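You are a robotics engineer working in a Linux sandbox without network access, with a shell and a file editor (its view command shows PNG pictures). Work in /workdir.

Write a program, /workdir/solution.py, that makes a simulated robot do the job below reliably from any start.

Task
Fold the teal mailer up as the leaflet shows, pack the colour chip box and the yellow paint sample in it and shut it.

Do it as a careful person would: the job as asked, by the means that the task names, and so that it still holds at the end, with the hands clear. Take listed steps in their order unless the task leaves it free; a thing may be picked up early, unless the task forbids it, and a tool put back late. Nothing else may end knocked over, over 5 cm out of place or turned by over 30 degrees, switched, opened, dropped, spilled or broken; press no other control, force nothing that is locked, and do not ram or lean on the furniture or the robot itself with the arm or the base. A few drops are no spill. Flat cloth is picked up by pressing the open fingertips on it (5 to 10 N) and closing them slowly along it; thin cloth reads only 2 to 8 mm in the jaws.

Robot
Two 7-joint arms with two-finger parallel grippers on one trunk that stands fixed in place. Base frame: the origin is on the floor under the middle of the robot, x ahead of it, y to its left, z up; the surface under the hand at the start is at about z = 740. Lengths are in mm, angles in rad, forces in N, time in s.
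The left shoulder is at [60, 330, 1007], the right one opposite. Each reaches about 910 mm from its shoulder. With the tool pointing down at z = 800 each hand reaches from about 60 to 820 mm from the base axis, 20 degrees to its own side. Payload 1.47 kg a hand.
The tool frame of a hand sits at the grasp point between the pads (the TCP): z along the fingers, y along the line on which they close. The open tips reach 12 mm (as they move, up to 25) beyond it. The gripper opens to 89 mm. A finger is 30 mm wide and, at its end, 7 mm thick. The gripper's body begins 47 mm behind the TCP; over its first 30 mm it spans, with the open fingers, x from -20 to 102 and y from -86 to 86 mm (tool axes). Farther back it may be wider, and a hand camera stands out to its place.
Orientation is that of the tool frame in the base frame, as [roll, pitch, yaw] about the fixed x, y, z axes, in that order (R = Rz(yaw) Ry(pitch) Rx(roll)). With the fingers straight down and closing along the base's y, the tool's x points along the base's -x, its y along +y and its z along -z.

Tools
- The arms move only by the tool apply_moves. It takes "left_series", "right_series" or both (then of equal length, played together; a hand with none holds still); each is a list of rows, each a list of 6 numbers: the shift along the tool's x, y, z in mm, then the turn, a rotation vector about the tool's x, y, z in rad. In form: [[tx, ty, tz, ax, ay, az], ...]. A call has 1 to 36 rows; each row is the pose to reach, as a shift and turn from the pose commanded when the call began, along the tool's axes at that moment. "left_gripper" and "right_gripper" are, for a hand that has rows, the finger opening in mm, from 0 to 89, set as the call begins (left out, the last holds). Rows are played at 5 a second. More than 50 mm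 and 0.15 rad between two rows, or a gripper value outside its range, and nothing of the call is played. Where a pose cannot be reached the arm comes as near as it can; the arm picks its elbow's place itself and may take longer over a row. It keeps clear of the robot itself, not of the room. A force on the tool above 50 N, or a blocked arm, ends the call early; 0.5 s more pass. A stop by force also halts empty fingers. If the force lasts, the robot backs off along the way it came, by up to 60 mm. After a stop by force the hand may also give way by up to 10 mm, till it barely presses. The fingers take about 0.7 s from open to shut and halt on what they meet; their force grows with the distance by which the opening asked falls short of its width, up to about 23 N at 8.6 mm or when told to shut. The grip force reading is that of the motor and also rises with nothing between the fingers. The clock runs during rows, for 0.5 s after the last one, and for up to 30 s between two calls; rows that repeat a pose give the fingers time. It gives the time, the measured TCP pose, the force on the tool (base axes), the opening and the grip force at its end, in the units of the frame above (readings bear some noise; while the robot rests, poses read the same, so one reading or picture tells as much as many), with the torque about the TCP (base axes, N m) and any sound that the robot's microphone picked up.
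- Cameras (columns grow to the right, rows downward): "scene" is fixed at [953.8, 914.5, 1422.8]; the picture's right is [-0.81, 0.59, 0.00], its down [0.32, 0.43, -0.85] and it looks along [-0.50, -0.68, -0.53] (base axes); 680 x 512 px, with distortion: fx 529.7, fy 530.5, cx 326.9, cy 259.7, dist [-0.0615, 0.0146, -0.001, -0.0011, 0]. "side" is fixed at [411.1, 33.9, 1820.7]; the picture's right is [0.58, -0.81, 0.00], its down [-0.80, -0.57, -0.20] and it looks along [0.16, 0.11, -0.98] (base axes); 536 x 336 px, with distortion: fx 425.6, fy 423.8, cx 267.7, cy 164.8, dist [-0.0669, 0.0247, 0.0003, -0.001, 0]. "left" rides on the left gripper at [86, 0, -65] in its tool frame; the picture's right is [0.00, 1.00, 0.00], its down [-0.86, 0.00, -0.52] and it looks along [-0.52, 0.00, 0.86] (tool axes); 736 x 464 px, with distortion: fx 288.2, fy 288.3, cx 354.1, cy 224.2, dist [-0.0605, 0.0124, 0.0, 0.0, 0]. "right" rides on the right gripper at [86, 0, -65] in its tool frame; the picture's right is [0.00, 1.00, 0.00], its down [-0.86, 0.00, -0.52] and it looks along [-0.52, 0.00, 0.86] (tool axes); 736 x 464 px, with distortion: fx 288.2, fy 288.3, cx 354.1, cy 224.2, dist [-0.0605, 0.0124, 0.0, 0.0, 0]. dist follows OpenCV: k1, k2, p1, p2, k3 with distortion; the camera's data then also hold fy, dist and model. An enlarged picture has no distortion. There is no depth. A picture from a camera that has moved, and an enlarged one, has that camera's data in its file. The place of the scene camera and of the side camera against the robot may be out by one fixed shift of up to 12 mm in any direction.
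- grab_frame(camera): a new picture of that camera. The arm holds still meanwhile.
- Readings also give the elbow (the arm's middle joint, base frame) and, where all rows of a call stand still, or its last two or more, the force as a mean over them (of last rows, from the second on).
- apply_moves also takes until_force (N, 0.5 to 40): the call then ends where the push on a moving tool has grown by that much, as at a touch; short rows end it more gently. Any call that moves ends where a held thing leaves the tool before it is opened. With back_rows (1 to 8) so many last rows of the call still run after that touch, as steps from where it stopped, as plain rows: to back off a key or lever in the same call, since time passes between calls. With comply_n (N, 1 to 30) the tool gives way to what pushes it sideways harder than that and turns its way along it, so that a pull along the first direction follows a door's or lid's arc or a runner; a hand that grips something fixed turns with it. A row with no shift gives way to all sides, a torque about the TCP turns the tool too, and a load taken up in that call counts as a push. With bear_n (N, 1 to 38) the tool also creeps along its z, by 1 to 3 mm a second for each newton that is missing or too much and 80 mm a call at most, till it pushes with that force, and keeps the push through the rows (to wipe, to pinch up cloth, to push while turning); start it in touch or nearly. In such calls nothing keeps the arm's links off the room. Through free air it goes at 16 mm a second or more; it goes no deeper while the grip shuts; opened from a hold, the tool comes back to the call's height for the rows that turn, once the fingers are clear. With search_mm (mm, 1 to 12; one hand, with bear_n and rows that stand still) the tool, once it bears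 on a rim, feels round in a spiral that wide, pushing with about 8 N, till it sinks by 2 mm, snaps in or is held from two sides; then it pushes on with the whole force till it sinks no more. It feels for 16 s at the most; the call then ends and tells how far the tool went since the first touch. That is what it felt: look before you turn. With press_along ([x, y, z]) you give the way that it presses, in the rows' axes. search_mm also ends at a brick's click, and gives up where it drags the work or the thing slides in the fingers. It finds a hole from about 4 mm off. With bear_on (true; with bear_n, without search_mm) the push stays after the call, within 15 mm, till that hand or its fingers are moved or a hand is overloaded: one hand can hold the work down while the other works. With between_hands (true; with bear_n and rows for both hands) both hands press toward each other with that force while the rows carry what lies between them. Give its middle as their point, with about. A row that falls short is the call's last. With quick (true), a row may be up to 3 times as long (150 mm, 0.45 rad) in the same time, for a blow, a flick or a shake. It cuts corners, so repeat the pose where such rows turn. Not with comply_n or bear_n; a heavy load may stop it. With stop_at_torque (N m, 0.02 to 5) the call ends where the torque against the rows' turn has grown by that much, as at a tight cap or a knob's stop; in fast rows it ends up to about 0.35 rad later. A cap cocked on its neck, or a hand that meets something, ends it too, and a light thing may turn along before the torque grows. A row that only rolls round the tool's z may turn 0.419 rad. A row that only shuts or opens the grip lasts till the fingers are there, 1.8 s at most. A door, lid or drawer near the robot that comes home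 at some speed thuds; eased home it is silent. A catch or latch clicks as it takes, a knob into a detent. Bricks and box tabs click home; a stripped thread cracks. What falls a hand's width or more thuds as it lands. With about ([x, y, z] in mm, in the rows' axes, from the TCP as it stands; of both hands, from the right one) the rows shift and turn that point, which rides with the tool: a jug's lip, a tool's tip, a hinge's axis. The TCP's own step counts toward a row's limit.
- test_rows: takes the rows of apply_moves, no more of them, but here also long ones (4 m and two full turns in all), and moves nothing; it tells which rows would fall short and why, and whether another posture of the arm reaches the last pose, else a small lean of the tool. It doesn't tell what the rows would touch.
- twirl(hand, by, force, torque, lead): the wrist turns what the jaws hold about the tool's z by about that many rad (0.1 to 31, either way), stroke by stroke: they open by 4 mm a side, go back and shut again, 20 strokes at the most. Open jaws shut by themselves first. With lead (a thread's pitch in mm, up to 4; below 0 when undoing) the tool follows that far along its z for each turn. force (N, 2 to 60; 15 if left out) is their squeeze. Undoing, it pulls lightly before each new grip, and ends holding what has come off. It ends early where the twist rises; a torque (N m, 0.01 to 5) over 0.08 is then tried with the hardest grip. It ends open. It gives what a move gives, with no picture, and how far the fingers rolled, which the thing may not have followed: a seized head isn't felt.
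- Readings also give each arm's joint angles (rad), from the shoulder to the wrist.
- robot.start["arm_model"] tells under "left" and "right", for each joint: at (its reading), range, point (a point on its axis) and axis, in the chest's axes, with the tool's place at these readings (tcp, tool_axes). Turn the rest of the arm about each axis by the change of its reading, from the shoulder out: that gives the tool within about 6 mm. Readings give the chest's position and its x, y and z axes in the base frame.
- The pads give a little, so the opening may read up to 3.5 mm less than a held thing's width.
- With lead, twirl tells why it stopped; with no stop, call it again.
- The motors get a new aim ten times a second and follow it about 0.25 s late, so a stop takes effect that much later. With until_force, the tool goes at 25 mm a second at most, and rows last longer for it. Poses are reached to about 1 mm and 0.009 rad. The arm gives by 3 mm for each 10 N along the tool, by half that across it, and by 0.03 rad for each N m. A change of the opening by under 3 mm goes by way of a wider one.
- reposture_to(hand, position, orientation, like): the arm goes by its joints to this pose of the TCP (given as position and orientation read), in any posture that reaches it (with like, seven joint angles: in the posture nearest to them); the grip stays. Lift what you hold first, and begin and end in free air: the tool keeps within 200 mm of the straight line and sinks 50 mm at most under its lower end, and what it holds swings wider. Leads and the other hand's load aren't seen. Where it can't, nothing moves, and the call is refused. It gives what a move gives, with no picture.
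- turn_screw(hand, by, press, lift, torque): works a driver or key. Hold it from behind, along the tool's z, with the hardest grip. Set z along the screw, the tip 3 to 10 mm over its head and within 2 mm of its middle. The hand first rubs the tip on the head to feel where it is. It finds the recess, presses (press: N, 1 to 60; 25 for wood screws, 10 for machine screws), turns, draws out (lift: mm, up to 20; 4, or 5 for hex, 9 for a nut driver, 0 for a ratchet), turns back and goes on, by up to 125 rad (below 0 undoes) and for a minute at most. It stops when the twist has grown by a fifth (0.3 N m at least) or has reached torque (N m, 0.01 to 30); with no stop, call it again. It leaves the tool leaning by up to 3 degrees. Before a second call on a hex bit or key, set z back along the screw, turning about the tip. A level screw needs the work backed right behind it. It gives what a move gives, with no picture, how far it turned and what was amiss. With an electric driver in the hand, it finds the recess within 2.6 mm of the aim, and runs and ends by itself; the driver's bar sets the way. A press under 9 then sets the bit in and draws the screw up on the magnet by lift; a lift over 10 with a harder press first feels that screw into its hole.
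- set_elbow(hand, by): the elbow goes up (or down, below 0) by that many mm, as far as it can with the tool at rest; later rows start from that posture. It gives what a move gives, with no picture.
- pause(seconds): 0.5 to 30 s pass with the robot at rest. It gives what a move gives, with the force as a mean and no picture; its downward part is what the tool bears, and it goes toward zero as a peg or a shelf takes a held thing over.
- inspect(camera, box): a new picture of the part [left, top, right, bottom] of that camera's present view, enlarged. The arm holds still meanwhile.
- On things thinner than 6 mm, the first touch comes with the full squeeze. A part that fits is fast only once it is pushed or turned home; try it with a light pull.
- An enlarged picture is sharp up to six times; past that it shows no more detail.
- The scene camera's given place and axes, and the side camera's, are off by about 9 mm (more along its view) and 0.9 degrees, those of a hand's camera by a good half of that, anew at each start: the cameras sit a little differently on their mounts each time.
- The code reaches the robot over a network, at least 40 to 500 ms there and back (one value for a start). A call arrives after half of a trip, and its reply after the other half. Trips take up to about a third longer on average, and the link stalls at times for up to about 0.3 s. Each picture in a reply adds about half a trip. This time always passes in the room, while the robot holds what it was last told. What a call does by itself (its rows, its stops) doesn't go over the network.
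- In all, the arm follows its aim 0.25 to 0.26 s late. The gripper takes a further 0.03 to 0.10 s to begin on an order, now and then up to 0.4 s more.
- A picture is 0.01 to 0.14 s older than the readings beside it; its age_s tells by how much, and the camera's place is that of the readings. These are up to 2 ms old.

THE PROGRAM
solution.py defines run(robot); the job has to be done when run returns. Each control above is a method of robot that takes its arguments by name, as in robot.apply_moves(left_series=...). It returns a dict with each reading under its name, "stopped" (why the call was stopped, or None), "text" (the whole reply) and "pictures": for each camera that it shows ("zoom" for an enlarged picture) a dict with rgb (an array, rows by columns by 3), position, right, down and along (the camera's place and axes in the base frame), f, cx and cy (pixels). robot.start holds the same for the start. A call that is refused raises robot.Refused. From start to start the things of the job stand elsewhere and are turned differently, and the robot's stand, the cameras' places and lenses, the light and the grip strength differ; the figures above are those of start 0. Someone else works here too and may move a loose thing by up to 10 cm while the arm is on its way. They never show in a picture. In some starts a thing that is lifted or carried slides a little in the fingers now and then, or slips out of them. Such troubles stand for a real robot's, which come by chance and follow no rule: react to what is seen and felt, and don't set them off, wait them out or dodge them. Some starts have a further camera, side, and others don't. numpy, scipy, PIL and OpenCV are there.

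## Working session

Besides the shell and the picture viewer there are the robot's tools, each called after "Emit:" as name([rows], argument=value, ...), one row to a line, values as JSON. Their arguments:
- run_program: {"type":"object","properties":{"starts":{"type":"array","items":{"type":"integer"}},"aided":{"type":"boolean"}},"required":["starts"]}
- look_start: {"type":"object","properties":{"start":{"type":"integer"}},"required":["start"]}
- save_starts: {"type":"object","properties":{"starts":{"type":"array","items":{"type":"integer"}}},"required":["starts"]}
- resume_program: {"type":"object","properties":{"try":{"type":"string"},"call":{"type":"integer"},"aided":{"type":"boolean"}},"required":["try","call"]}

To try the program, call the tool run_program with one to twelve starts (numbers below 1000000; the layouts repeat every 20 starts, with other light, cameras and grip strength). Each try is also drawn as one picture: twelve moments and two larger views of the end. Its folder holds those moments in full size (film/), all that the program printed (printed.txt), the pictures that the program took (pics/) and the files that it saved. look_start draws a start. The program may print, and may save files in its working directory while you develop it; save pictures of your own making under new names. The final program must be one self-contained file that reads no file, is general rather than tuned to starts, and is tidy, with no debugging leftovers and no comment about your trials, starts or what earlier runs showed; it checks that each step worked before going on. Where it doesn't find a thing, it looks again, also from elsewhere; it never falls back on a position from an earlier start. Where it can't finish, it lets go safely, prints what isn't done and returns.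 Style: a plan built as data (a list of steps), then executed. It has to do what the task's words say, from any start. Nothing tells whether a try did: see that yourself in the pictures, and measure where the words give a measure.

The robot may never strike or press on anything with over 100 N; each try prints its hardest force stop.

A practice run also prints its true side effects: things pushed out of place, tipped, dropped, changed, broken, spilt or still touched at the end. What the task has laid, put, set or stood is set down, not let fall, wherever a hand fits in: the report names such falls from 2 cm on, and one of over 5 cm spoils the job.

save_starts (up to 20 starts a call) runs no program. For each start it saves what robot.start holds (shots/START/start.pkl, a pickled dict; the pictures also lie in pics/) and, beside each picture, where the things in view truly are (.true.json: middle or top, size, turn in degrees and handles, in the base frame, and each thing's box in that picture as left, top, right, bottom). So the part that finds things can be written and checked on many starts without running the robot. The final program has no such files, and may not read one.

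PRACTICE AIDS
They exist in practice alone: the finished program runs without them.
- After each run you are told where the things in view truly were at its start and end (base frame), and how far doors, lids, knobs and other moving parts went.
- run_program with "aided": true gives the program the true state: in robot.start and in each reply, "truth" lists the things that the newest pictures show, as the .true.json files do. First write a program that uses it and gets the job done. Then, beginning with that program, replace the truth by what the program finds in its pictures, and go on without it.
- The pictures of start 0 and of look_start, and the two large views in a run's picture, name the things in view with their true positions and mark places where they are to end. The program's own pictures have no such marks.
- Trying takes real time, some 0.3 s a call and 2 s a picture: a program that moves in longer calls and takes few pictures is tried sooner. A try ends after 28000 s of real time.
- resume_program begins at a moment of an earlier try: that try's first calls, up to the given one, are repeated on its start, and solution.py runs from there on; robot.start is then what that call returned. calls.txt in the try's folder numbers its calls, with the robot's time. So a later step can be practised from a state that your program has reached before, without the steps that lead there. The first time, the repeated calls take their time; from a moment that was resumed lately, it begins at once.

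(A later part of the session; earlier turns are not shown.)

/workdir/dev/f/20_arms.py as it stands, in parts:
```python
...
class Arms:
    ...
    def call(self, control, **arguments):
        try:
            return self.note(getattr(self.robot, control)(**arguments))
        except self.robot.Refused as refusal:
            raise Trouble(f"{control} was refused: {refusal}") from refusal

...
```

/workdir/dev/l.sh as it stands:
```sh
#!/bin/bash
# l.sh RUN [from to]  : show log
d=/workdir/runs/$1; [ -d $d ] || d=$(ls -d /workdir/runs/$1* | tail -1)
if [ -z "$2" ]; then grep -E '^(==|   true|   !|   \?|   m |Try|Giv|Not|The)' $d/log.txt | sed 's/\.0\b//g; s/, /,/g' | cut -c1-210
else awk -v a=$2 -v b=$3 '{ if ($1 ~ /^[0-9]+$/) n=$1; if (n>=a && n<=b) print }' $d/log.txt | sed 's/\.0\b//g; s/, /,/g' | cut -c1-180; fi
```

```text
truly, at the end (base frame, mm): teal mailer middle [529.0, 37.0, 741.0], turned 93.0 degrees; teal mailer left wall top middle [534.0, -43.0, 801.0], turned to 90.3 degrees (shut 90.0, open 0.0); teal mailer right wall top middle [524.0, 118.0, 801.0], turned to 90.4 degrees (shut 90.0, open 0.0); teal mailer left outer wall middle [534.0, -46.0, 771.0], turned to 89.5 degrees (shut 90.0, open 0.0); teal mailer left front ear middle [564.0, -41.0, 771.0], turned to 89.4 degrees (shut 90.0, open 0.0); teal mailer right front ear middle [554.0, 119.0, 771.0], turned to 89.4 degrees (shut 90.0, open 0.0); teal mailer left lid wing middle [532.0, -35.0, 777.0], turned to 89.0 degrees (shut 90.0, open 0.0); teal mailer left inner wall middle [534.0, -39.0, 772.0], turned to 89.0 degrees (shut 90.0, open 0.0); teal mailer right outer wall middle [524.0, 121.0, 771.0], turned to 89.5 degrees (shut 90.0, open 0.0); teal mailer right lid wing middle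 [523.0, 110.0, 777.0], turned to 89.0 degrees (shut 90.0, open 0.0); teal mailer right inner wall middle [524.0, 114.0, 772.0], turned to 88.9 degrees (shut 90.0, open 0.0); teal mailer lid middle [529.0, 37.0, 798.0], turned to 91.3 degrees (shut 90.0, open 0.0); teal mailer front wall middle [582.0, 41.0, 771.0], turned to 87.2 degrees (shut 90.0, open 0.0); teal mailer tuck flap middle [578.0, 40.0, 770.0], turned to 88.2 degrees (shut 90.0, open 0.0); teal mailer back wall middle [478.0, 34.0, 771.0], turned to 91.3 degrees (shut 90.0, open 0.0); mailer leaflet middle [933.0, -36.0, 873.0], turned -74.0 degrees
truly, parts that move: teal mailer front wall turns from 90 (shut) to 0 (open) degrees: 0 at the start, 0 to 143.5 on the way, 87.2 at the end; teal mailer left front ear turns from 90 (shut) to 0 (open) degrees: -0 at the start, -14.4 to 168.2 on the way, 89.4 at the end; teal mailer right front ear turns from 90 (shut) to 0 (open) degrees: -0 at the start, -14.4 to 161.9 on the way, 89.4 at the end; teal mailer right inner wall turns from 90 (shut) to 0 (open) degrees: -0 at the start, -0 to 109 on the way, 88.9 at the end; teal mailer right wall top turns from 90 (shut) to 0 (open) degrees: -0 at the start, -0 to 94.6 on the way, 90.4 at the end; teal mailer right outer wall turns from 90 (shut) to 0 (open) degrees: -0 at the start, -0 to 90.4 on the way, 89.5 at the end; teal mailer left outer wall turns from 90 (shut) to 0 (open) degrees: -0 at the start, -0.4 to 90.5 on the way, 89.5 at the end; teal mailer left wall top turns from 90 (shut) to 0 (open) degrees: -0 at the start, -0.9 to 97 on the way, 90.3 at the end
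Trying to pack the yellow paint sample: it slipped out of the fingers.
The mailer is folded, packed and shut.

start 115: the program ran to its end; ended at 732 s after 388 calls; force stops 0; side effects: none; picture: runs/059_start115/film.png
truly, at the start (base frame, mm): teal mailer middle [544.0, 54.0, 741.0], turned -8.0 degrees; colour chip box middle [475.0, -109.0, 748.0], turned -157.0 degrees; teal mailer inside top [544.0, 58.0, 743.0], turned -8.0 degrees; yellow paint sample middle [465.0, 400.0, 750.0], turned -59.0 degrees; teal mailer left front ear middle [431.0, -10.0, 741.0], turned to -0.0 degrees (shut 90.0, open 0.0); teal mailer front wall middle [532.0, -26.0, 741.0], turned to 0.0 degrees (shut 90.0, open 0.0); teal mailer left outer wall middle [432.0, 70.0, 741.0], turned to -0.0 degrees (shut 90.0, open 0.0); teal mailer left wall top middle [399.0, 75.0, 741.0], turned to -0.0 degrees (shut 90.0, open 0.0); teal mailer right front ear middle [634.0, -39.0, 741.0], turned to -0.0 degrees (shut 90.0, open 0.0); teal mailer left inner wall middle [368.0, 80.0, 741.0], turned to -0.0 degrees (shut 90.0, open 0.0); teal mailer right outer wall middle [655.0, 38.0, 741.0], turned to -0.0 degrees (shut 90.0, open 0.0); teal mailer left back ear middle [453.0, 148.0, 741.0], turned to 0.0 degrees (shut 90.0, open 0.0); teal mailer left lid wing middle [474.0, 226.0, 741.0], turned to 0.0 degrees (shut 90.0, open 0.0); teal mailer back wall middle [555.0, 135.0, 741.0], turned to -0.0 degrees (shut 90.0, open 0.0); teal mailer right wall top middle [688.0, 33.0, 741.0], turned to -0.0 degrees (shut 90.0, open 0.0); teal mailer right inner wall middle [720.0, 29.0, 741.0], turned to -0.0 degrees (shut 90.0, open 0.0)
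truly, at the end (base frame, mm): teal mailer middle [532.0, 46.0, 741.0], turned 85.0 degrees; teal mailer right wall top middle [540.0, 125.0, 801.0], turned to 89.8 degrees (shut 90.0, open 0.0); teal mailer left wall top middle [525.0, -34.0, 800.0], turned to 90.9 degrees (shut 90.0, open 0.0); teal mailer right outer wall middle [540.0, 129.0, 771.0], turned to 89.5 degrees (shut 90.0, open 0.0); teal mailer right lid wing middle [538.0, 117.0, 777.0], turned to 89.8 degrees (shut 90.0, open 0.0); teal mailer right inner wall middle [539.0, 122.0, 772.0], turned to 89.5 degrees (shut 90.0, open 0.0); teal mailer left front ear middle [555.0, -37.0, 770.0], turned to 89.4 degrees (shut 90.0, open 0.0); teal mailer left outer wall middle [525.0, -38.0, 771.0], turned to 89.5 degrees (shut 90.0, open 0.0); teal mailer left lid wing middle [525.0, -26.0, 777.0], turned to 89.0 degrees (shut 90.0, open 0.0); teal mailer left inner wall middle [526.0, -31.0, 772.0], turned to 88.4 degrees (shut 90.0, open 0.0); teal mailer lid middle [532.0, 46.0, 798.0], turned to 91.3 degrees (shut 90.0, open 0.0); teal mailer front wall middle [585.0, 41.0, 771.0], turned to 88.1 degrees (shut 90.0, open 0.0); teal mailer tuck flap middle [581.0, 41.0, 770.0], turned to 88.2 degrees (shut 90.0, open 0.0); teal mailer back wall middle [482.0, 50.0, 771.0], turned to 91.3 degrees (shut 90.0, open 0.0); mailer leaflet middle [861.0, 99.0, 873.0], turned -88.0 degrees
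truly, parts that move: teal mailer left front ear turns from 90 (shut) to 0 (open) degrees: -0 at the start, -16.5 to 162.9 on the way, 89.4 at the end; teal mailer front wall turns from 90 (shut) to 0 (open) degrees: 0 at the start, 0 to 144.3 on the way, 88.1 at the end; teal mailer left outer wall turns from 90 (shut) to 0 (open) degrees: -0 at the start, -0.1 to 90.4 on the way, 89.5 at the end; teal mailer left wall top turns from 90 (shut) to 0 (open) degrees: -0 at the start, -0.9 to 98.5 on the way, 90.9 at the end; teal mailer right front ear turns from 90 (shut) to 0 (open) degrees: -0 at the start, -16.5 to 162.9 on the way, 89.4 at the end; teal mailer left inner wall turns from 90 (shut) to 0 (open) degrees: -0 at the start, -0 to 108.7 on the way, 88.4 at the end; teal mailer right outer wall turns from 90 (shut) to 0 (open) degrees: -0 at the start, -0 to 90.4 on the way, 89.5 at the end; teal mailer left back ear turns from 90 (shut) to 0 (open) degrees: 0 at the start, -40.7 to 158.9 on the way, 89.5 at the end
The mailer is folded, packed and shut.

start 116: the program ran to its end; ended at 727 s after 390 calls; force stops 0; side effects: none; picture: runs/059_start116/film.png
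truly, at the start (base frame, mm): teal mailer middle [590.0, 74.0, 741.0], turned -67.0 degrees; colour chip box middle [732.0, -143.0, 748.0], turned -99.0 degrees; teal mailer inside top [594.0, 76.0, 743.0], turned -67.0 degrees; yellow paint sample middle [630.0, 306.0, 750.0], turned -152.0 degrees; teal mailer right front ear middle [557.0, -51.0, 741.0], turned to -0.0 degrees (shut 90.0, open 0.0); teal mailer left front ear middle [477.0, 137.0, 741.0], turned to -0.0 degrees (shut 90.0, open 0.0); teal mailer left inner wall middle [520.0, 238.0, 741.0], turned to -0.0 degrees (shut 90.0, open 0.0); teal mailer left wall top middle [533.0, 208.0, 741.0], turned to -0.0 degrees (shut 90.0, open 0.0); teal mailer front wall middle [516.0, 42.0, 741.0], turned to 0.0 degrees (shut 90.0, open 0.0); teal mailer left outer wall middle [546.0, 178.0, 741.0], turned to -0.0 degrees (shut 90.0, open 0.0); teal mailer right outer wall middle [635.0, -30.0, 741.0], turned to -0.0 degrees (shut 90.0, open 0.0); teal mailer right wall top middle [648.0, -60.0, 741.0], turned to -0.0 degrees (shut 90.0, open 0.0); teal mailer right inner wall middle [660.0, -89.0, 741.0], turned to -0.0 degrees (shut 90.0, open 0.0); teal mailer left back ear middle [623.0, 199.0, 741.0], turned to 0.0 degrees (shut 90.0, open 0.0); teal mailer right back ear middle [704.0, 11.0, 741.0], turned to 0.0 degrees (shut 90.0, open 0.0); teal mailer back wall middle [665.0, 106.0, 741.0], turned to -0.0 degrees (shut 90.0, open 0.0)
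truly, at the end (base frame, mm): teal mailer middle [535.0, 42.0, 741.0], turned 86.0 degrees; teal mailer right wall top middle [540.0, 122.0, 801.0], turned to 88.8 degrees (shut 90.0, open 0.0); teal mailer left wall top middle [530.0, -38.0, 801.0], turned to 88.2 degrees (shut 90.0, open 0.0); teal mailer right outer wall middle [540.0, 126.0, 771.0], turned to 89.5 degrees (shut 90.0, open 0.0); teal mailer left front ear middle [561.0, -40.0, 771.0], turned to 89.4 degrees (shut 90.0, open 0.0); teal mailer right front ear middle [571.0, 120.0, 771.0], turned to 89.4 degrees (shut 90.0, open 0.0); teal mailer left outer wall middle [530.0, -41.0, 771.0], turned to 89.5 degrees (shut 90.0, open 0.0); teal mailer right lid wing middle [538.0, 115.0, 777.0], turned to 89.0 degrees (shut 90.0, open 0.0); teal mailer right inner wall middle [540.0, 118.0, 772.0], turned to 90.5 degrees (shut 90.0, open 0.0); teal mailer left lid wing middle [529.0, -30.0, 777.0], turned to 89.0 degrees (shut 90.0, open 0.0); teal mailer left inner wall middle [530.0, -34.0, 772.0], turned to 91.1 degrees (shut 90.0, open 0.0); teal mailer lid middle [535.0, 42.0, 798.0], turned to 91.3 degrees (shut 90.0, open 0.0); teal mailer front wall middle [588.0, 39.0, 771.0], turned to 86.3 degrees (shut 90.0, open 0.0); teal mailer tuck flap middle [584.0, 39.0, 770.0], turned to 88.1 degrees (shut 90.0, open 0.0); teal mailer back wall middle [484.0, 45.0, 771.0], turned to 91.3 degrees (shut 90.0, open 0.0)
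truly, parts that move: teal mailer right front ear turns from 90 (shut) to 0 (open) degrees: -0 at the start, -16.9 to 162.3 on the way, 89.4 at the end; teal mailer left front ear turns from 90 (shut) to 0 (open) degrees: -0 at the start, -16.9 to 163.8 on the way, 89.4 at the end; teal mailer left inner wall turns from 90 (shut) to 0 (open) degrees: -0 at the start, -0 to 108.7 on the way, 91.1 at the end; teal mailer left wall top turns from 90 (shut) to 0 (open) degrees: -0 at the start, -0.9 to 97.9 on the way, 88.2 at the end; teal mailer front wall turns from 90 (shut) to 0 (open) degrees: 0 at the start, 0 to 144.4 on the way, 86.3 at the end; teal mailer left outer wall turns from 90 (shut) to 0 (open) degrees: -0 at the start, -0.3 to 90.4 on the way, 89.5 at the end; teal mailer right outer wall turns from 90 (shut) to 0 (open) degrees: -0 at the start, -0 to 90.4 on the way, 89.5 at the end; teal mailer right wall top turns from 90 (shut) to 0 (open) degrees: -0 at the start, -0 to 97.9 on the way, 88.8 at the end
The mailer is folded, packed and shut.

start 117: the program ran to its end; ended at 842 s after 415 calls; force stops 0; side effects: none; picture: runs/059_start117/film.png
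truly, at the start (base frame, mm): teal mailer middle [494.0, -58.0, 741.0], turned -80.0 degrees; colour chip box middle [581.0, -314.0, 748.0], turned 87.0 degrees; teal mailer inside top [498.0, -57.0, 743.0], turned -80.0 degrees; yellow paint sample middle [671.0, 165.0, 750.0], turned -60.0 degrees; teal mailer right inner wall middle [527.0, -233.0, 741.0], turned to -0.0 degrees (shut 90.0, open 0.0); teal mailer right wall top middle [521.0, -201.0, 741.0], turned to -0.0 degrees (shut 90.0, open 0.0); teal mailer right front ear middle [435.0, -173.0, 741.0], turned to -0.0 degrees (shut 90.0, open 0.0); teal mailer right outer wall middle [515.0, -169.0, 741.0], turned to -0.0 degrees (shut 90.0, open 0.0); teal mailer right back ear middle [591.0, -144.0, 741.0], turned to 0.0 degrees (shut 90.0, open 0.0); teal mailer left inner wall middle [462.0, 117.0, 741.0], turned to -0.0 degrees (shut 90.0, open 0.0); teal mailer front wall middle [415.0, -73.0, 741.0], turned to 0.0 degrees (shut 90.0, open 0.0); teal mailer left wall top middle [468.0, 86.0, 741.0], turned to -0.0 degrees (shut 90.0, open 0.0); teal mailer left outer wall middle [474.0, 53.0, 741.0], turned to -0.0 degrees (shut 90.0, open 0.0); teal mailer left front ear middle [397.0, 28.0, 741.0], turned to -0.0 degrees (shut 90.0, open 0.0); teal mailer left back ear middle [554.0, 57.0, 741.0], turned to 0.0 degrees (shut 90.0, open 0.0); teal mailer back wall middle [574.0, -43.0, 741.0], turned to -0.0 degrees (shut 90.0, open 0.0)
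truly, at the end (base frame, mm): teal mailer middle [537.0, 38.0, 741.0], turned 90.0 degrees; teal mailer left wall top middle [537.0, -42.0, 801.0], turned to 89.6 degrees (shut 90.0, open 0.0); teal mailer right wall top middle [537.0, 119.0, 801.0], turned to 88.8 degrees (shut 90.0, open 0.0); teal mailer left outer wall middle [537.0, -45.0, 771.0], turned to 89.5 degrees (shut 90.0, open 0.0); teal mailer left front ear middle [567.0, -42.0, 770.0], turned to 89.4 degrees (shut 90.0, open 0.0); teal mailer right outer wall middle [537.0, 122.0, 771.0], turned to 89.5 degrees (shut 90.0, open 0.0); teal mailer right front ear middle [567.0, 119.0, 770.0], turned to 89.4 degrees (shut 90.0, open 0.0); teal mailer left lid wing middle [536.0, -34.0, 777.0], turned to 89.0 degrees (shut 90.0, open 0.0); teal mailer left inner wall middle [537.0, -38.0, 772.0], turned to 89.7 degrees (shut 90.0, open 0.0); teal mailer right lid wing middle [536.0, 111.0, 777.0], turned to 89.5 degrees (shut 90.0, open 0.0); teal mailer right inner wall middle [537.0, 115.0, 772.0], turned to 90.5 degrees (shut 90.0, open 0.0); teal mailer lid middle [537.0, 38.0, 798.0], turned to 91.3 degrees (shut 90.0, open 0.0); teal mailer front wall middle [589.0, 38.0, 771.0], turned to 87.8 degrees (shut 90.0, open 0.0); teal mailer tuck flap middle [586.0, 38.0, 770.0], turned to 88.2 degrees (shut 90.0, open 0.0); teal mailer back wall middle [486.0, 38.0, 771.0], turned to 91.3 degrees (shut 90.0, open 0.0); mailer leaflet middle [918.0, 34.0, 873.0], turned -96.0 degrees
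truly, parts that move: teal mailer right inner wall turns from 90 (shut) to 0 (open) degrees: -0 at the start, -0 to 110.5 on the way, 90.5 at the end; teal mailer right wall top turns from 90 (shut) to 0 (open) degrees: -0 at the start, -0 to 97 on the way, 88.8 at the end; teal mailer right front ear turns from 90 (shut) to 0 (open) degrees: -0 at the start, -15.9 to 162.3 on the way, 89.4 at the end; teal mailer right outer wall turns from 90 (shut) to 0 (open) degrees: -0 at the start, -0 to 90.4 on the way, 89.5 at the end; teal mailer right back ear turns from 90 (shut) to 0 (open) degrees: 0 at the start, -36.6 to 158.9 on the way, 89.5 at the end; teal mailer left inner wall turns from 90 (shut) to 0 (open) degrees: -0 at the start, -0 to 108.8 on the way, 89.7 at the end; teal mailer front wall turns from 90 (shut) to 0 (open) degrees: 0 at the start, 0 to 144 on the way, 87.8 at the end; teal mailer left wall top turns from 90 (shut) to 0 (open) degrees: -0 at the start, -0.9 to 97.4 on the way, 89.6 at the end
The mailer is folded, packed and shut.

start 118: the program ran to its end; ended at 787 s after 377 calls; force stops 0; side effects: none; picture: runs/059_start118/film.png
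truly, at the start (base frame, mm): teal mailer middle [608.0, -1.0, 741.0], turned 49.0 degrees; colour chip box middle [633.0, -284.0, 748.0], turned 77.0 degrees; teal mailer inside top [605.0, 2.0, 743.0], turned 49.0 degrees; yellow paint sample middle [592.0, 329.0, 750.0], turned 91.0 degrees; teal mailer tuck flap middle [430.0, 155.0, 741.0], turned to -0.0 degrees (shut 90.0, open 0.0); teal mailer lid middle [487.0, 105.0, 741.0], turned to -0.0 degrees (shut 90.0, open 0.0); teal mailer left inner wall middle [490.0, -134.0, 741.0], turned to -0.0 degrees (shut 90.0, open 0.0); teal mailer right lid wing middle [549.0, 176.0, 741.0], turned to 0.0 degrees (shut 90.0, open 0.0); teal mailer left wall top middle [511.0, -110.0, 741.0], turned to -0.0 degrees (shut 90.0, open 0.0); teal mailer left outer wall middle [533.0, -85.0, 741.0], turned to -0.0 degrees (shut 90.0, open 0.0); teal mailer left lid wing middle [425.0, 35.0, 741.0], turned to 0.0 degrees (shut 90.0, open 0.0); teal mailer left back ear middle [480.0, -25.0, 741.0], turned to 0.0 degrees (shut 90.0, open 0.0); teal mailer left front ear middle [600.0, -130.0, 741.0], turned to -0.0 degrees (shut 90.0, open 0.0); teal mailer back wall middle [547.0, 53.0, 741.0], turned to -0.0 degrees (shut 90.0, open 0.0); teal mailer right back ear middle [616.0, 129.0, 741.0], turned to 0.0 degrees (shut 90.0, open 0.0); teal mailer front wall middle [668.0, -54.0, 741.0], turned to 0.0 degrees (shut 90.0, open 0.0)
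truly, at the end (base frame, mm): teal mailer middle [522.0, 36.0, 741.0], turned 89.0 degrees; teal mailer left wall top middle [521.0, -44.0, 801.0], turned to 90.2 degrees (shut 90.0, open 0.0); teal mailer right wall top middle [523.0, 116.0, 800.0], turned to 90.5 degrees (shut 90.0, open 0.0); teal mailer left front ear middle [551.0, -45.0, 771.0], turned to 89.4 degrees (shut 90.0, open 0.0); teal mailer left outer wall middle [521.0, -47.0, 771.0], turned to 89.5 degrees (shut 90.0, open 0.0); teal mailer left inner wall middle [521.0, -40.0, 772.0], turned to 89.1 degrees (shut 90.0, open 0.0); teal mailer right front ear middle [554.0, 116.0, 771.0], turned to 89.4 degrees (shut 90.0, open 0.0); teal mailer right outer wall middle [524.0, 120.0, 771.0], turned to 89.5 degrees (shut 90.0, open 0.0); teal mailer right inner wall middle [523.0, 112.0, 772.0], turned to 88.8 degrees (shut 90.0, open 0.0); teal mailer right lid wing middle [522.0, 108.0, 777.0], turned to 91.2 degrees (shut 90.0, open 0.0); teal mailer lid middle [522.0, 36.0, 798.0], turned to 91.3 degrees (shut 90.0, open 0.0); teal mailer front wall middle [575.0, 35.0, 771.0], turned to 86.5 degrees (shut 90.0, open 0.0); teal mailer tuck flap middle [571.0, 35.0, 770.0], turned to 88.1 degrees (shut 90.0, open 0.0); teal mailer back wall middle [471.0, 37.0, 771.0], turned to 91.3 degrees (shut 90.0, open 0.0); mailer leaflet middle [920.0, 27.0, 873.0], turned -81.0 degrees
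truly, parts that move: teal mailer tuck flap turns from 90 (shut) to 0 (open) degrees: -0 at the start, -0 to 112.7 on the way, 88.1 at the end; teal mailer lid turns from 90 (shut) to 0 (open) degrees: -0 at the start, -32.7 to 91.4 on the way, 91.3 at the end; teal mailer left inner wall turns from 90 (shut) to 0 (open) degrees: -0 at the start, -0 to 109.6 on the way, 89.1 at the end; teal mailer right lid wing turns from 90 (shut) to 0 (open) degrees: 0 at the start, 0 to 172 on the way, 91.2 at the end; teal mailer left wall top turns from 90 (shut) to 0 (open) degrees: -0 at the start, -0.9 to 98.4 on the way, 90.2 at the end; teal mailer left outer wall turns from 90 (shut) to 0 (open) degrees: -0 at the start, -0.3 to 90.4 on the way, 89.5 at the end; teal mailer left lid wing turns from 90 (shut) to 0 (open) degrees: 0 at the start, 0 to 171.2 on the way, 90.3 at the end; teal mailer left back ear turns from 90 (shut) to 0 (open) degrees: 0 at the start, -35.5 to 157.7 on the way, 89.5 at the end
The mailer is folded, packed and shut.

start 119: the program ran to its end; ended at 688 s after 385 calls; force stops 0; side effects: none; picture: runs/059_start119/film.png
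truly, at the start (base frame, mm): teal mailer middle [656.0, 117.0, 741.0], turned 110.0 degrees; colour chip box middle [670.0, -185.0, 748.0], turned -95.0 degrees; teal mailer inside top [652.0, 115.0, 743.0], turned 110.0 degrees; yellow paint sample middle [666.0, 409.0, 750.0], turned -156.0 degrees; teal mailer right back ear middle [546.0, 185.0, 741.0], turned to 0.0 degrees (shut 90.0, open 0.0); teal mailer right inner wall middle [594.0, 283.0, 741.0], turned to -0.0 degrees (shut 90.0, open 0.0); teal mailer right wall top middle [605.0, 253.0, 741.0], turned to -0.0 degrees (shut 90.0, open 0.0); teal mailer right lid wing middle [473.0, 148.0, 741.0], turned to 0.0 degrees (shut 90.0, open 0.0); teal mailer right outer wall middle [617.0, 223.0, 741.0], turned to -0.0 degrees (shut 90.0, open 0.0); teal mailer back wall middle [580.0, 88.0, 741.0], turned to -0.0 degrees (shut 90.0, open 0.0); teal mailer right front ear middle [695.0, 240.0, 741.0], turned to -0.0 degrees (shut 90.0, open 0.0); teal mailer lid middle [506.0, 61.0, 741.0], turned to -0.0 degrees (shut 90.0, open 0.0); teal mailer tuck flap middle [435.0, 35.0, 741.0], turned to -0.0 degrees (shut 90.0, open 0.0); teal mailer front wall middle [732.0, 145.0, 741.0], turned to 0.0 degrees (shut 90.0, open 0.0); teal mailer left lid wing middle [538.0, -27.0, 741.0], turned to 0.0 degrees (shut 90.0, open 0.0); teal mailer left back ear middle [617.0, -7.0, 741.0], turned to 0.0 degrees (shut 90.0, open 0.0)
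truly, at the end (base frame, mm): teal mailer middle [539.0, 39.0, 741.0], turned 90.0 degrees; teal mailer left wall top middle [538.0, -41.0, 801.0], turned to 90.1 degrees (shut 90.0, open 0.0); teal mailer right wall top middle [539.0, 119.0, 801.0], turned to 86.4 degrees (shut 90.0, open 0.0); teal mailer left outer wall middle [538.0, -45.0, 771.0], turned to 89.5 degrees (shut 90.0, open 0.0); teal mailer left front ear middle [569.0, -41.0, 771.0], turned to 89.4 degrees (shut 90.0, open 0.0); teal mailer right outer wall middle [539.0, 123.0, 771.0], turned to 89.5 degrees (shut 90.0, open 0.0); teal mailer right front ear middle [570.0, 119.0, 771.0], turned to 89.4 degrees (shut 90.0, open 0.0); teal mailer left lid wing middle [537.0, -33.0, 777.0], turned to 90.0 degrees (shut 90.0, open 0.0); teal mailer left inner wall middle [538.0, -37.0, 772.0], turned to 89.2 degrees (shut 90.0, open 0.0); teal mailer right inner wall middle [539.0, 115.0, 772.0], turned to 92.8 degrees (shut 90.0, open 0.0); teal mailer lid middle [539.0, 39.0, 798.0], turned to 91.3 degrees (shut 90.0, open 0.0); teal mailer front wall middle [592.0, 39.0, 771.0], turned to 86.8 degrees (shut 90.0, open 0.0); teal mailer tuck flap middle [588.0, 39.0, 770.0], turned to 88.1 degrees (shut 90.0, open 0.0); teal mailer back wall middle [488.0, 39.0, 771.0], turned to 91.3 degrees (shut 90.0, open 0.0)
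truly, parts that move: teal mailer right back ear turns from 90 (shut) to 0 (open) degrees: 0 at the start, -28.7 to 159.5 on the way, 89.5 at the end; teal mailer right inner wall turns from 90 (shut) to 0 (open) degrees: -0 at the start, -0 to 109 on the way, 92.8 at the end; teal mailer right wall top turns from 90 (shut) to 0 (open) degrees: -0 at the start, -0 to 90.4 on the way, 86.4 at the end; teal mailer right lid wing turns from 90 (shut) to 0 (open) degrees: 0 at the start, 0 to 172 on the way, 89.9 at the end; teal mailer right outer wall turns from 90 (shut) to 0 (open) degrees: -0 at the start, -0 to 90.4 on the way, 89.5 at the end; teal mailer back wall turns from 90 (shut) to 0 (open) degrees: -0 at the start, -0 to 149.4 on the way, 91.3 at the end; teal mailer right front ear turns from 90 (shut) to 0 (open) degrees: -0 at the start, -14.5 to 165.5 on the way, 89.4 at the end; teal mailer lid turns from 90 (shut) to 0 (open) degrees: -0 at the start, -31.7 to 91.4 on the way, 91.3 at the end
The mailer is folded, packed and shut.
```

```bash
cd /workdir; grep -E "^==|true M|Trying" runs/059_start105/log.txt | sed -E 's/ (L|R)(fe|be|h1|h2|h3)=[0-9]+//g' | cut -c1-200 | tail -16; n=$(grep "^== fold the tuck" runs/059_start105/log.txt | head -1 | grep -oE "call [0-9]+" | cut -c6-); dev/l.sh 059_start105 $n $((n+36)) | grep -v "^==\|true" | cut -c1-150
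```

```text
== fold the tuck flap call 345 t=606 cpu=48 E-317 clicks 2 M(530.3,39.4,90.1) FW=88 BW=90 lid=-12 tuck=53 Lwing=89 Rwing=86 | (522.5,85.1,-2.8) (518.0,9.6,89.4)
   true M(532.0,39.0,90.0) FW=88 Rwing=86 BW=88 tuck=52 lid=-9 Lwing=90 | (522.0,81.0,-175.0) (530.0,18.0,0.0)
== shut the lid call 384 t=668 cpu=72 E-326 clicks 2 M(556.4,113.0,54.8) FW=93 BW=90 lid=56 tuck=52 Lwing=90 Rwing=89 | (522.5,85.1,-2.8) (518.0,9.6,89.4)
   true M(557.0,114.0,54.8) FW=91 Rwing=88 BW=91 tuck=52 lid=55 Lwing=90 | (575.0,160.0,157.0) (533.0,107.0,-35.0)
Trying to stand the lid up again: out of reach.
== stand the lid up again call 400 t=715 cpu=76 E-331 clicks 2 M(556.6,113.3,54.9) FW=92 BW=90 lid=56 tuck=51 Lwing=90 Rwing=89 | (522.5,85.1,-2.8) (518.0,9.6,89.4)
   true M(557.0,114.0,54.8) FW=91 Rwing=88 BW=91 tuck=52 lid=55 Lwing=90 | (575.0,161.0,157.0) (534.0,107.0,-35.0)
Trying to stand the lid up again: out of reach.
== stand the lid up again call 416 t=739 cpu=79 E-336 clicks 2 M(557.3,113.6,54.8) FW=93 BW=90 lid=56 tuck=51 Lwing=90 Rwing=90 | (522.5,85.1,-2.8) (518.0,9.6,89.4)
   true M(558.0,115.0,54.8) FW=91 Rwing=88 BW=91 tuck=52 lid=55 Lwing=90 | (576.0,161.0,158.0) (534.0,107.0,-35.0)
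Trying to stand the lid up again: out of reach.
== stand the lid up again call 432 t=765 cpu=85 E-339 clicks 2 M(557.5,113.5,54.8) FW=92 BW=90 lid=56 tuck=51 Lwing=90 Rwing=89 | (522.5,85.1,-2.8) (518.0,9.6,89.4)
   true M(558.0,115.0,54.8) FW=91 Rwing=88 BW=91 tuck=52 lid=54 Lwing=90 | (576.0,161.0,157.0) (535.0,107.0,-35.0)
Trying to stand the lid up again: out of reach.
== stand the lid up again call 449 t=794 cpu=90 E-345 clicks 2 M(557.1,113.1,54.7) FW=92 BW=90 lid=55 tuck=51 Lwing=90 Rwing=90 | (522.5,85.1,-2.8) (518.0,9.6,89.4)
   true M(558.0,114.0,54.8) FW=91 Rwing=88 BW=91 tuck=52 lid=54 Lwing=90 | (576.0,161.0,157.0) (535.0,107.0,-35.0)
  346 hold_rim<shut_lid R[-55.3,-54.6,71.6] F[0.2,-0,-0.3] w0.2 q6=0.9 E-287
  347 touch<hold_rim R[-55.9,-54.4,66.6] F[0.2,-0,0.3] w0.2 q6=0.9 E-285
  348 hold_rim<shut_lid R[-55.7,-55.8,66.4] F[-0.9,2,5.8] w0.2 q6=0.9 E-287
   ? 349 hold_rim left share 0.73 moved(-1.5,0.4,0.1) seen err(-1.1,2.1,0.2) believed err(0.4,1.7,0.1) cpu 0.5
  350 fly<shut_lid L[120.4,5,243.6] F[-0.6,0.6,-0.8] w72 q6=1.1 R[-55.6,-55.8,66.4] F[-1.5,1,7.2] w0.2 q6=0.9 E-287
  351 fly<shut_lid L[37.3,44.8,242.7] F[-0.6,2,-0.6] w72 q6=0.6 R[-55.6,-55.8,66.4] F[-0.5,0.3,5.9] w0.2 q6=0.9 E-287
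  352 fly<shut_lid L[0.4,64.5,231.2] F[0.4,0.5,0] w72 q6=0.6 R[-55.5,-55.7,66.4] F[-1.3,1.2,6.8] w0.2 q6=0.9 E-287
  353 shut_lid L[-0.1,-21.5,153.3] F[0.4,1.2,1.9] w72 q6=0.6 R[-55.5,-56.3,66.5] F[-0.6,0.4,6.3] w0.2 q6=0.9 E-287
  354 shut_lid L[-0.6,-8,147.4] F[2.5,2.8,10.5] w69 q6=0.6 R[-55.5,-56.3,66.5] F[0.3,-0.5,6.8] w0.2 q6=0.9 E-285
  355 shut_lid L[-1.1,-19.4,131.6] F[2.4,4.2,11.4] w64.3 q6=1 R[-56.5,-56.6,66.2] F[-0.4,-0.2,6.1] w0.2 q6=0.9 E-286
  356 release_rim<shut_lid L[-1.1,-19.4,131.7] F[2.1,3.9,12] w64.3 q6=1 R[-149,-53.6,100] F[0.3,-0.2,0.8] w0.2 q6=1.1 E-318
  357 shut_lid L[-1.2,-19.4,131.7] F[1.3,3.3,10.7] w64.3 q6=1 R[-114.5,104.6,64.7] F[-0.1,-0.1,0.3] w0.2 q6=1 E-310
  358 shut_lid L[-1.2,-19.4,131.7] F[0.6,3.3,11.3] w64.3 q6=1 R[5.3,68.3,36.5] F[0.3,0.2,0.1] w0.2 q6=0.8 E-264
  359 shut_lid L[-1,-23.5,111.5] F[0.4,-2.2,17] w62.2 q6=1.3 E-264
  360 shut_lid L[-1.7,-11.5,100.7] F[-0.4,-2.4,16.4] w64.4 q6=1.2 R[3.3,75.3,29.4] F[1.2,5.2,-9.2] w0.2 q6=0.8 E-265
  361 shut_lid L[-1.3,-24.3,90.5] F[-1.3,-6.4,19.1] w62 q6=1.6 R[4.1,70.3,35] F[-0.9,2.7,-3.7] w0.2 q6=0.8 E-264
  362 shut_lid L[-1.4,-9.3,102.5] F[1.8,-3.1,21.4] w62.8 q6=1.2 R[4,73.7,31] F[-0.1,3.6,-10.1] w0.2 q6=0.8 E-266
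  363 shut_lid L[-1.1,-26.1,92.8] F[-0.8,-8.2,22.5] w60.7 q6=1.6 E-263
  364 shut_lid L[-1.1,-27.2,93.1] F[-0,-7.6,27.6] w63.7 q6=1.4 E-263
  365 shut_lid L[-0.9,-30.4,92] F[0.5,-10.3,27.7] w67.4 q6=1.3 R[4.7,70.9,35.5] F[0.3,2.2,-1.6] w0.2 q6=0.8 E-263
  366 shut_lid L[-1,-31.7,93.2] F[3.4,-9.7,32.7] w70.3 q6=1.1 R[4.7,72.4,34.9] F[0.6,5.1,-1.9] w0.2 q6=0.8 E-263
  367 shut_lid L[-1.3,-26.2,87.6] F[1.4,-3.7,19.4] w88.3 q6=0.9 R[4.4,71.6,35.4] F[-0.7,4.3,-1.3] w0.2 q6=0.8 E-261
  368 shut_lid L[-1.5,-26.1,90.4] F[4.1,-5.3,31.5] w88.8 q6=0.8 R[4.3,73.2,34.1] F[-0.2,5.8,-3.2] w0.2 q6=0.8 E-270
  369 shut_lid L[0,-21.8,122.7] F[0.8,0.4,0] w58.7 q6=0.9 R[-45.1,104.6,70.1] F[-0.5,-0.8,-0.1] w0.2 q6=0.9 E-292
  370 shut_lid R[-168.5,61.1,109.2] F[0.9,-0.6,-0.4] w0.2 q6=1.1 E-325
  371 fly<stand_by L[76.8,-25.8,133.1] F[0.1,0.1,-0.2] w58.7 q6=0.9 R[-189.3,-28.7,148.5] F[-1,0.4,0.6] w0.2 q6=1.4 E-326
   elbow left [ 231.  450. 1224.] [ 188.  345. 1277.]  [-0.1 -0.3 -0.3] time_s: 662.5 left_position: [555.5,122.2,892.9] left_orientation: [2.934,0.22
   ! 373 stopped in row 3 (left hand): the held thing left the tool; the commanded pose is now the measured one
  373 fly<stand_by L[91,-27.3,133.3] F[0.2,-1,0.4] w0.2 q6=0.8 E-326
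  374 fly<stand_by L[158.4,-27.7,145.7] F[0,0.5,0.5] w0.2 q6=1.1 E-326
   elbow left [ 217.  423. 1244.] [ 217.  369. 1259.]  [ 0.8  1.2 -0.1] time_s: 667 left_position: [563,213.7,904.4] left_orientation: [2.505,0.274,0.
  376 fly<stand_by L[189.2,-29,149.7] F[-0.6,0.1,-1.6] w0.2 q6=1.4 E-326
   m share 0.80 err(-1.2,0.2,0.1) cpu 16.8 Lh2+8 Rfe-5 Rh2+8
   m share 0.79 err(-1.2,-0,0.1) cpu 5.2 
```

```bash
cd /workdir && cat > dev/sum.sh <<'EOF'
#!/bin/bash
# sum.sh RUNNUMBER : repeated steps, troubles, worst elbow, confirm stats
for d in /workdir/runs/$1_*; do
 echo -n "$(basename $d): "
 grep -E "^==" $d/log.txt | sed -E 's/ call.*//; s/== //' | uniq -c | awk '$1>1{printf "[%s] ", $0}' | tr -s ' '
 echo -n " E$(grep -E '^==' $d/log.txt | grep -oE ' E-[0-9]+' | cut -c3- | sort -n | head -1)"
 echo -n " minshare $(grep -E '^   m share' $d/log.txt | awk '{print $3}' | sort -n | head -1) conf $(grep -E '^   \?' $d/log.txt | awk '{print $6}' | sort -n | head -1)"
 echo -n " clicks $(grep -E '^==' $d/log.txt | tail -1 | grep -oE 'clicks [0-9]+' | cut -c8-) unwind $(grep -c unwind $d/log.txt) "
 grep -E "^Trying|^Giving|measure failed|out of reach|thud|crack|leant" $d/log.txt | cut -c1-100 | sort | uniq -c | tr -s ' ' | tr '\n' ';'
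 echo
done
EOF
chmod +x dev/sum.sh; dev/sum.sh 059
```

```text
059_start104:  E-411 minshare 0.66 conf 0.51 clicks 2 unwind 0 
059_start105: [ 4 stand the lid up again]  E-453 minshare 0.75 conf 0.51 clicks 2 unwind 0  1 ! 389 left hand out of reach, approached as far as the arm can: row 6 (row 6: the arm is stretche; 1 ! 391 left hand out of reach, approached as far as the arm can: row 2 (row 2: the arm is stretche; 1 ! 405 left hand out of reach, approached as far as the arm can: row 6 (row 6: the arm is stretche; 1 ! 407 left hand out of reach, approached as far as the arm can: row 2 (row 2: the arm is stretche; 1 ! 421 left hand out of reach, approached as far as the arm can: row 6 (row 6: the arm is stretche; 1 ! 423 left hand out of reach, approached as far as the arm can: row 2 (row 2: the arm is stretche; 1 ! 437 left hand out of reach, approached as far as the arm can: row 6 (row 6: the arm is stretche; 1 ! 439 left hand out of reach, approached as far as the arm can: row 2 (row 2: the arm is stretche; 4 Trying to stand the lid up again: out of reach.;
059_start106:  E-405 minshare 0.76 conf 0.51 clicks 2 unwind 0 
059_start109:  E-427 minshare 0.68 conf 0.54 clicks 2 unwind 0 
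059_start112:  E-491 minshare 0.75 conf 0.58 clicks 2 unwind 0 
059_start114: [ 2 fold in the right ears] [ 2 pack the yellow paint sample]  E-498 minshare 0.75 conf 0.58 clicks 2 unwind 0  1 Trying to pack the yellow paint sample: it slipped out of the fingers.;
059_start115:  E-391 minshare 0.64 conf 0.54 clicks 2 unwind 0 
059_start116:  E-396 minshare 0.68 conf 0.51 clicks 2 unwind 0 
059_start117: [ 2 fold in the right ears]  E-414 minshare 0.73 conf 0.54 clicks 2 unwind 0 
059_start118:  E-404 minshare 0.65 conf 0.60 clicks 2 unwind 0 
059_start119:  E-377 minshare 0.80 conf 0.58 clicks 2 unwind 0 
```

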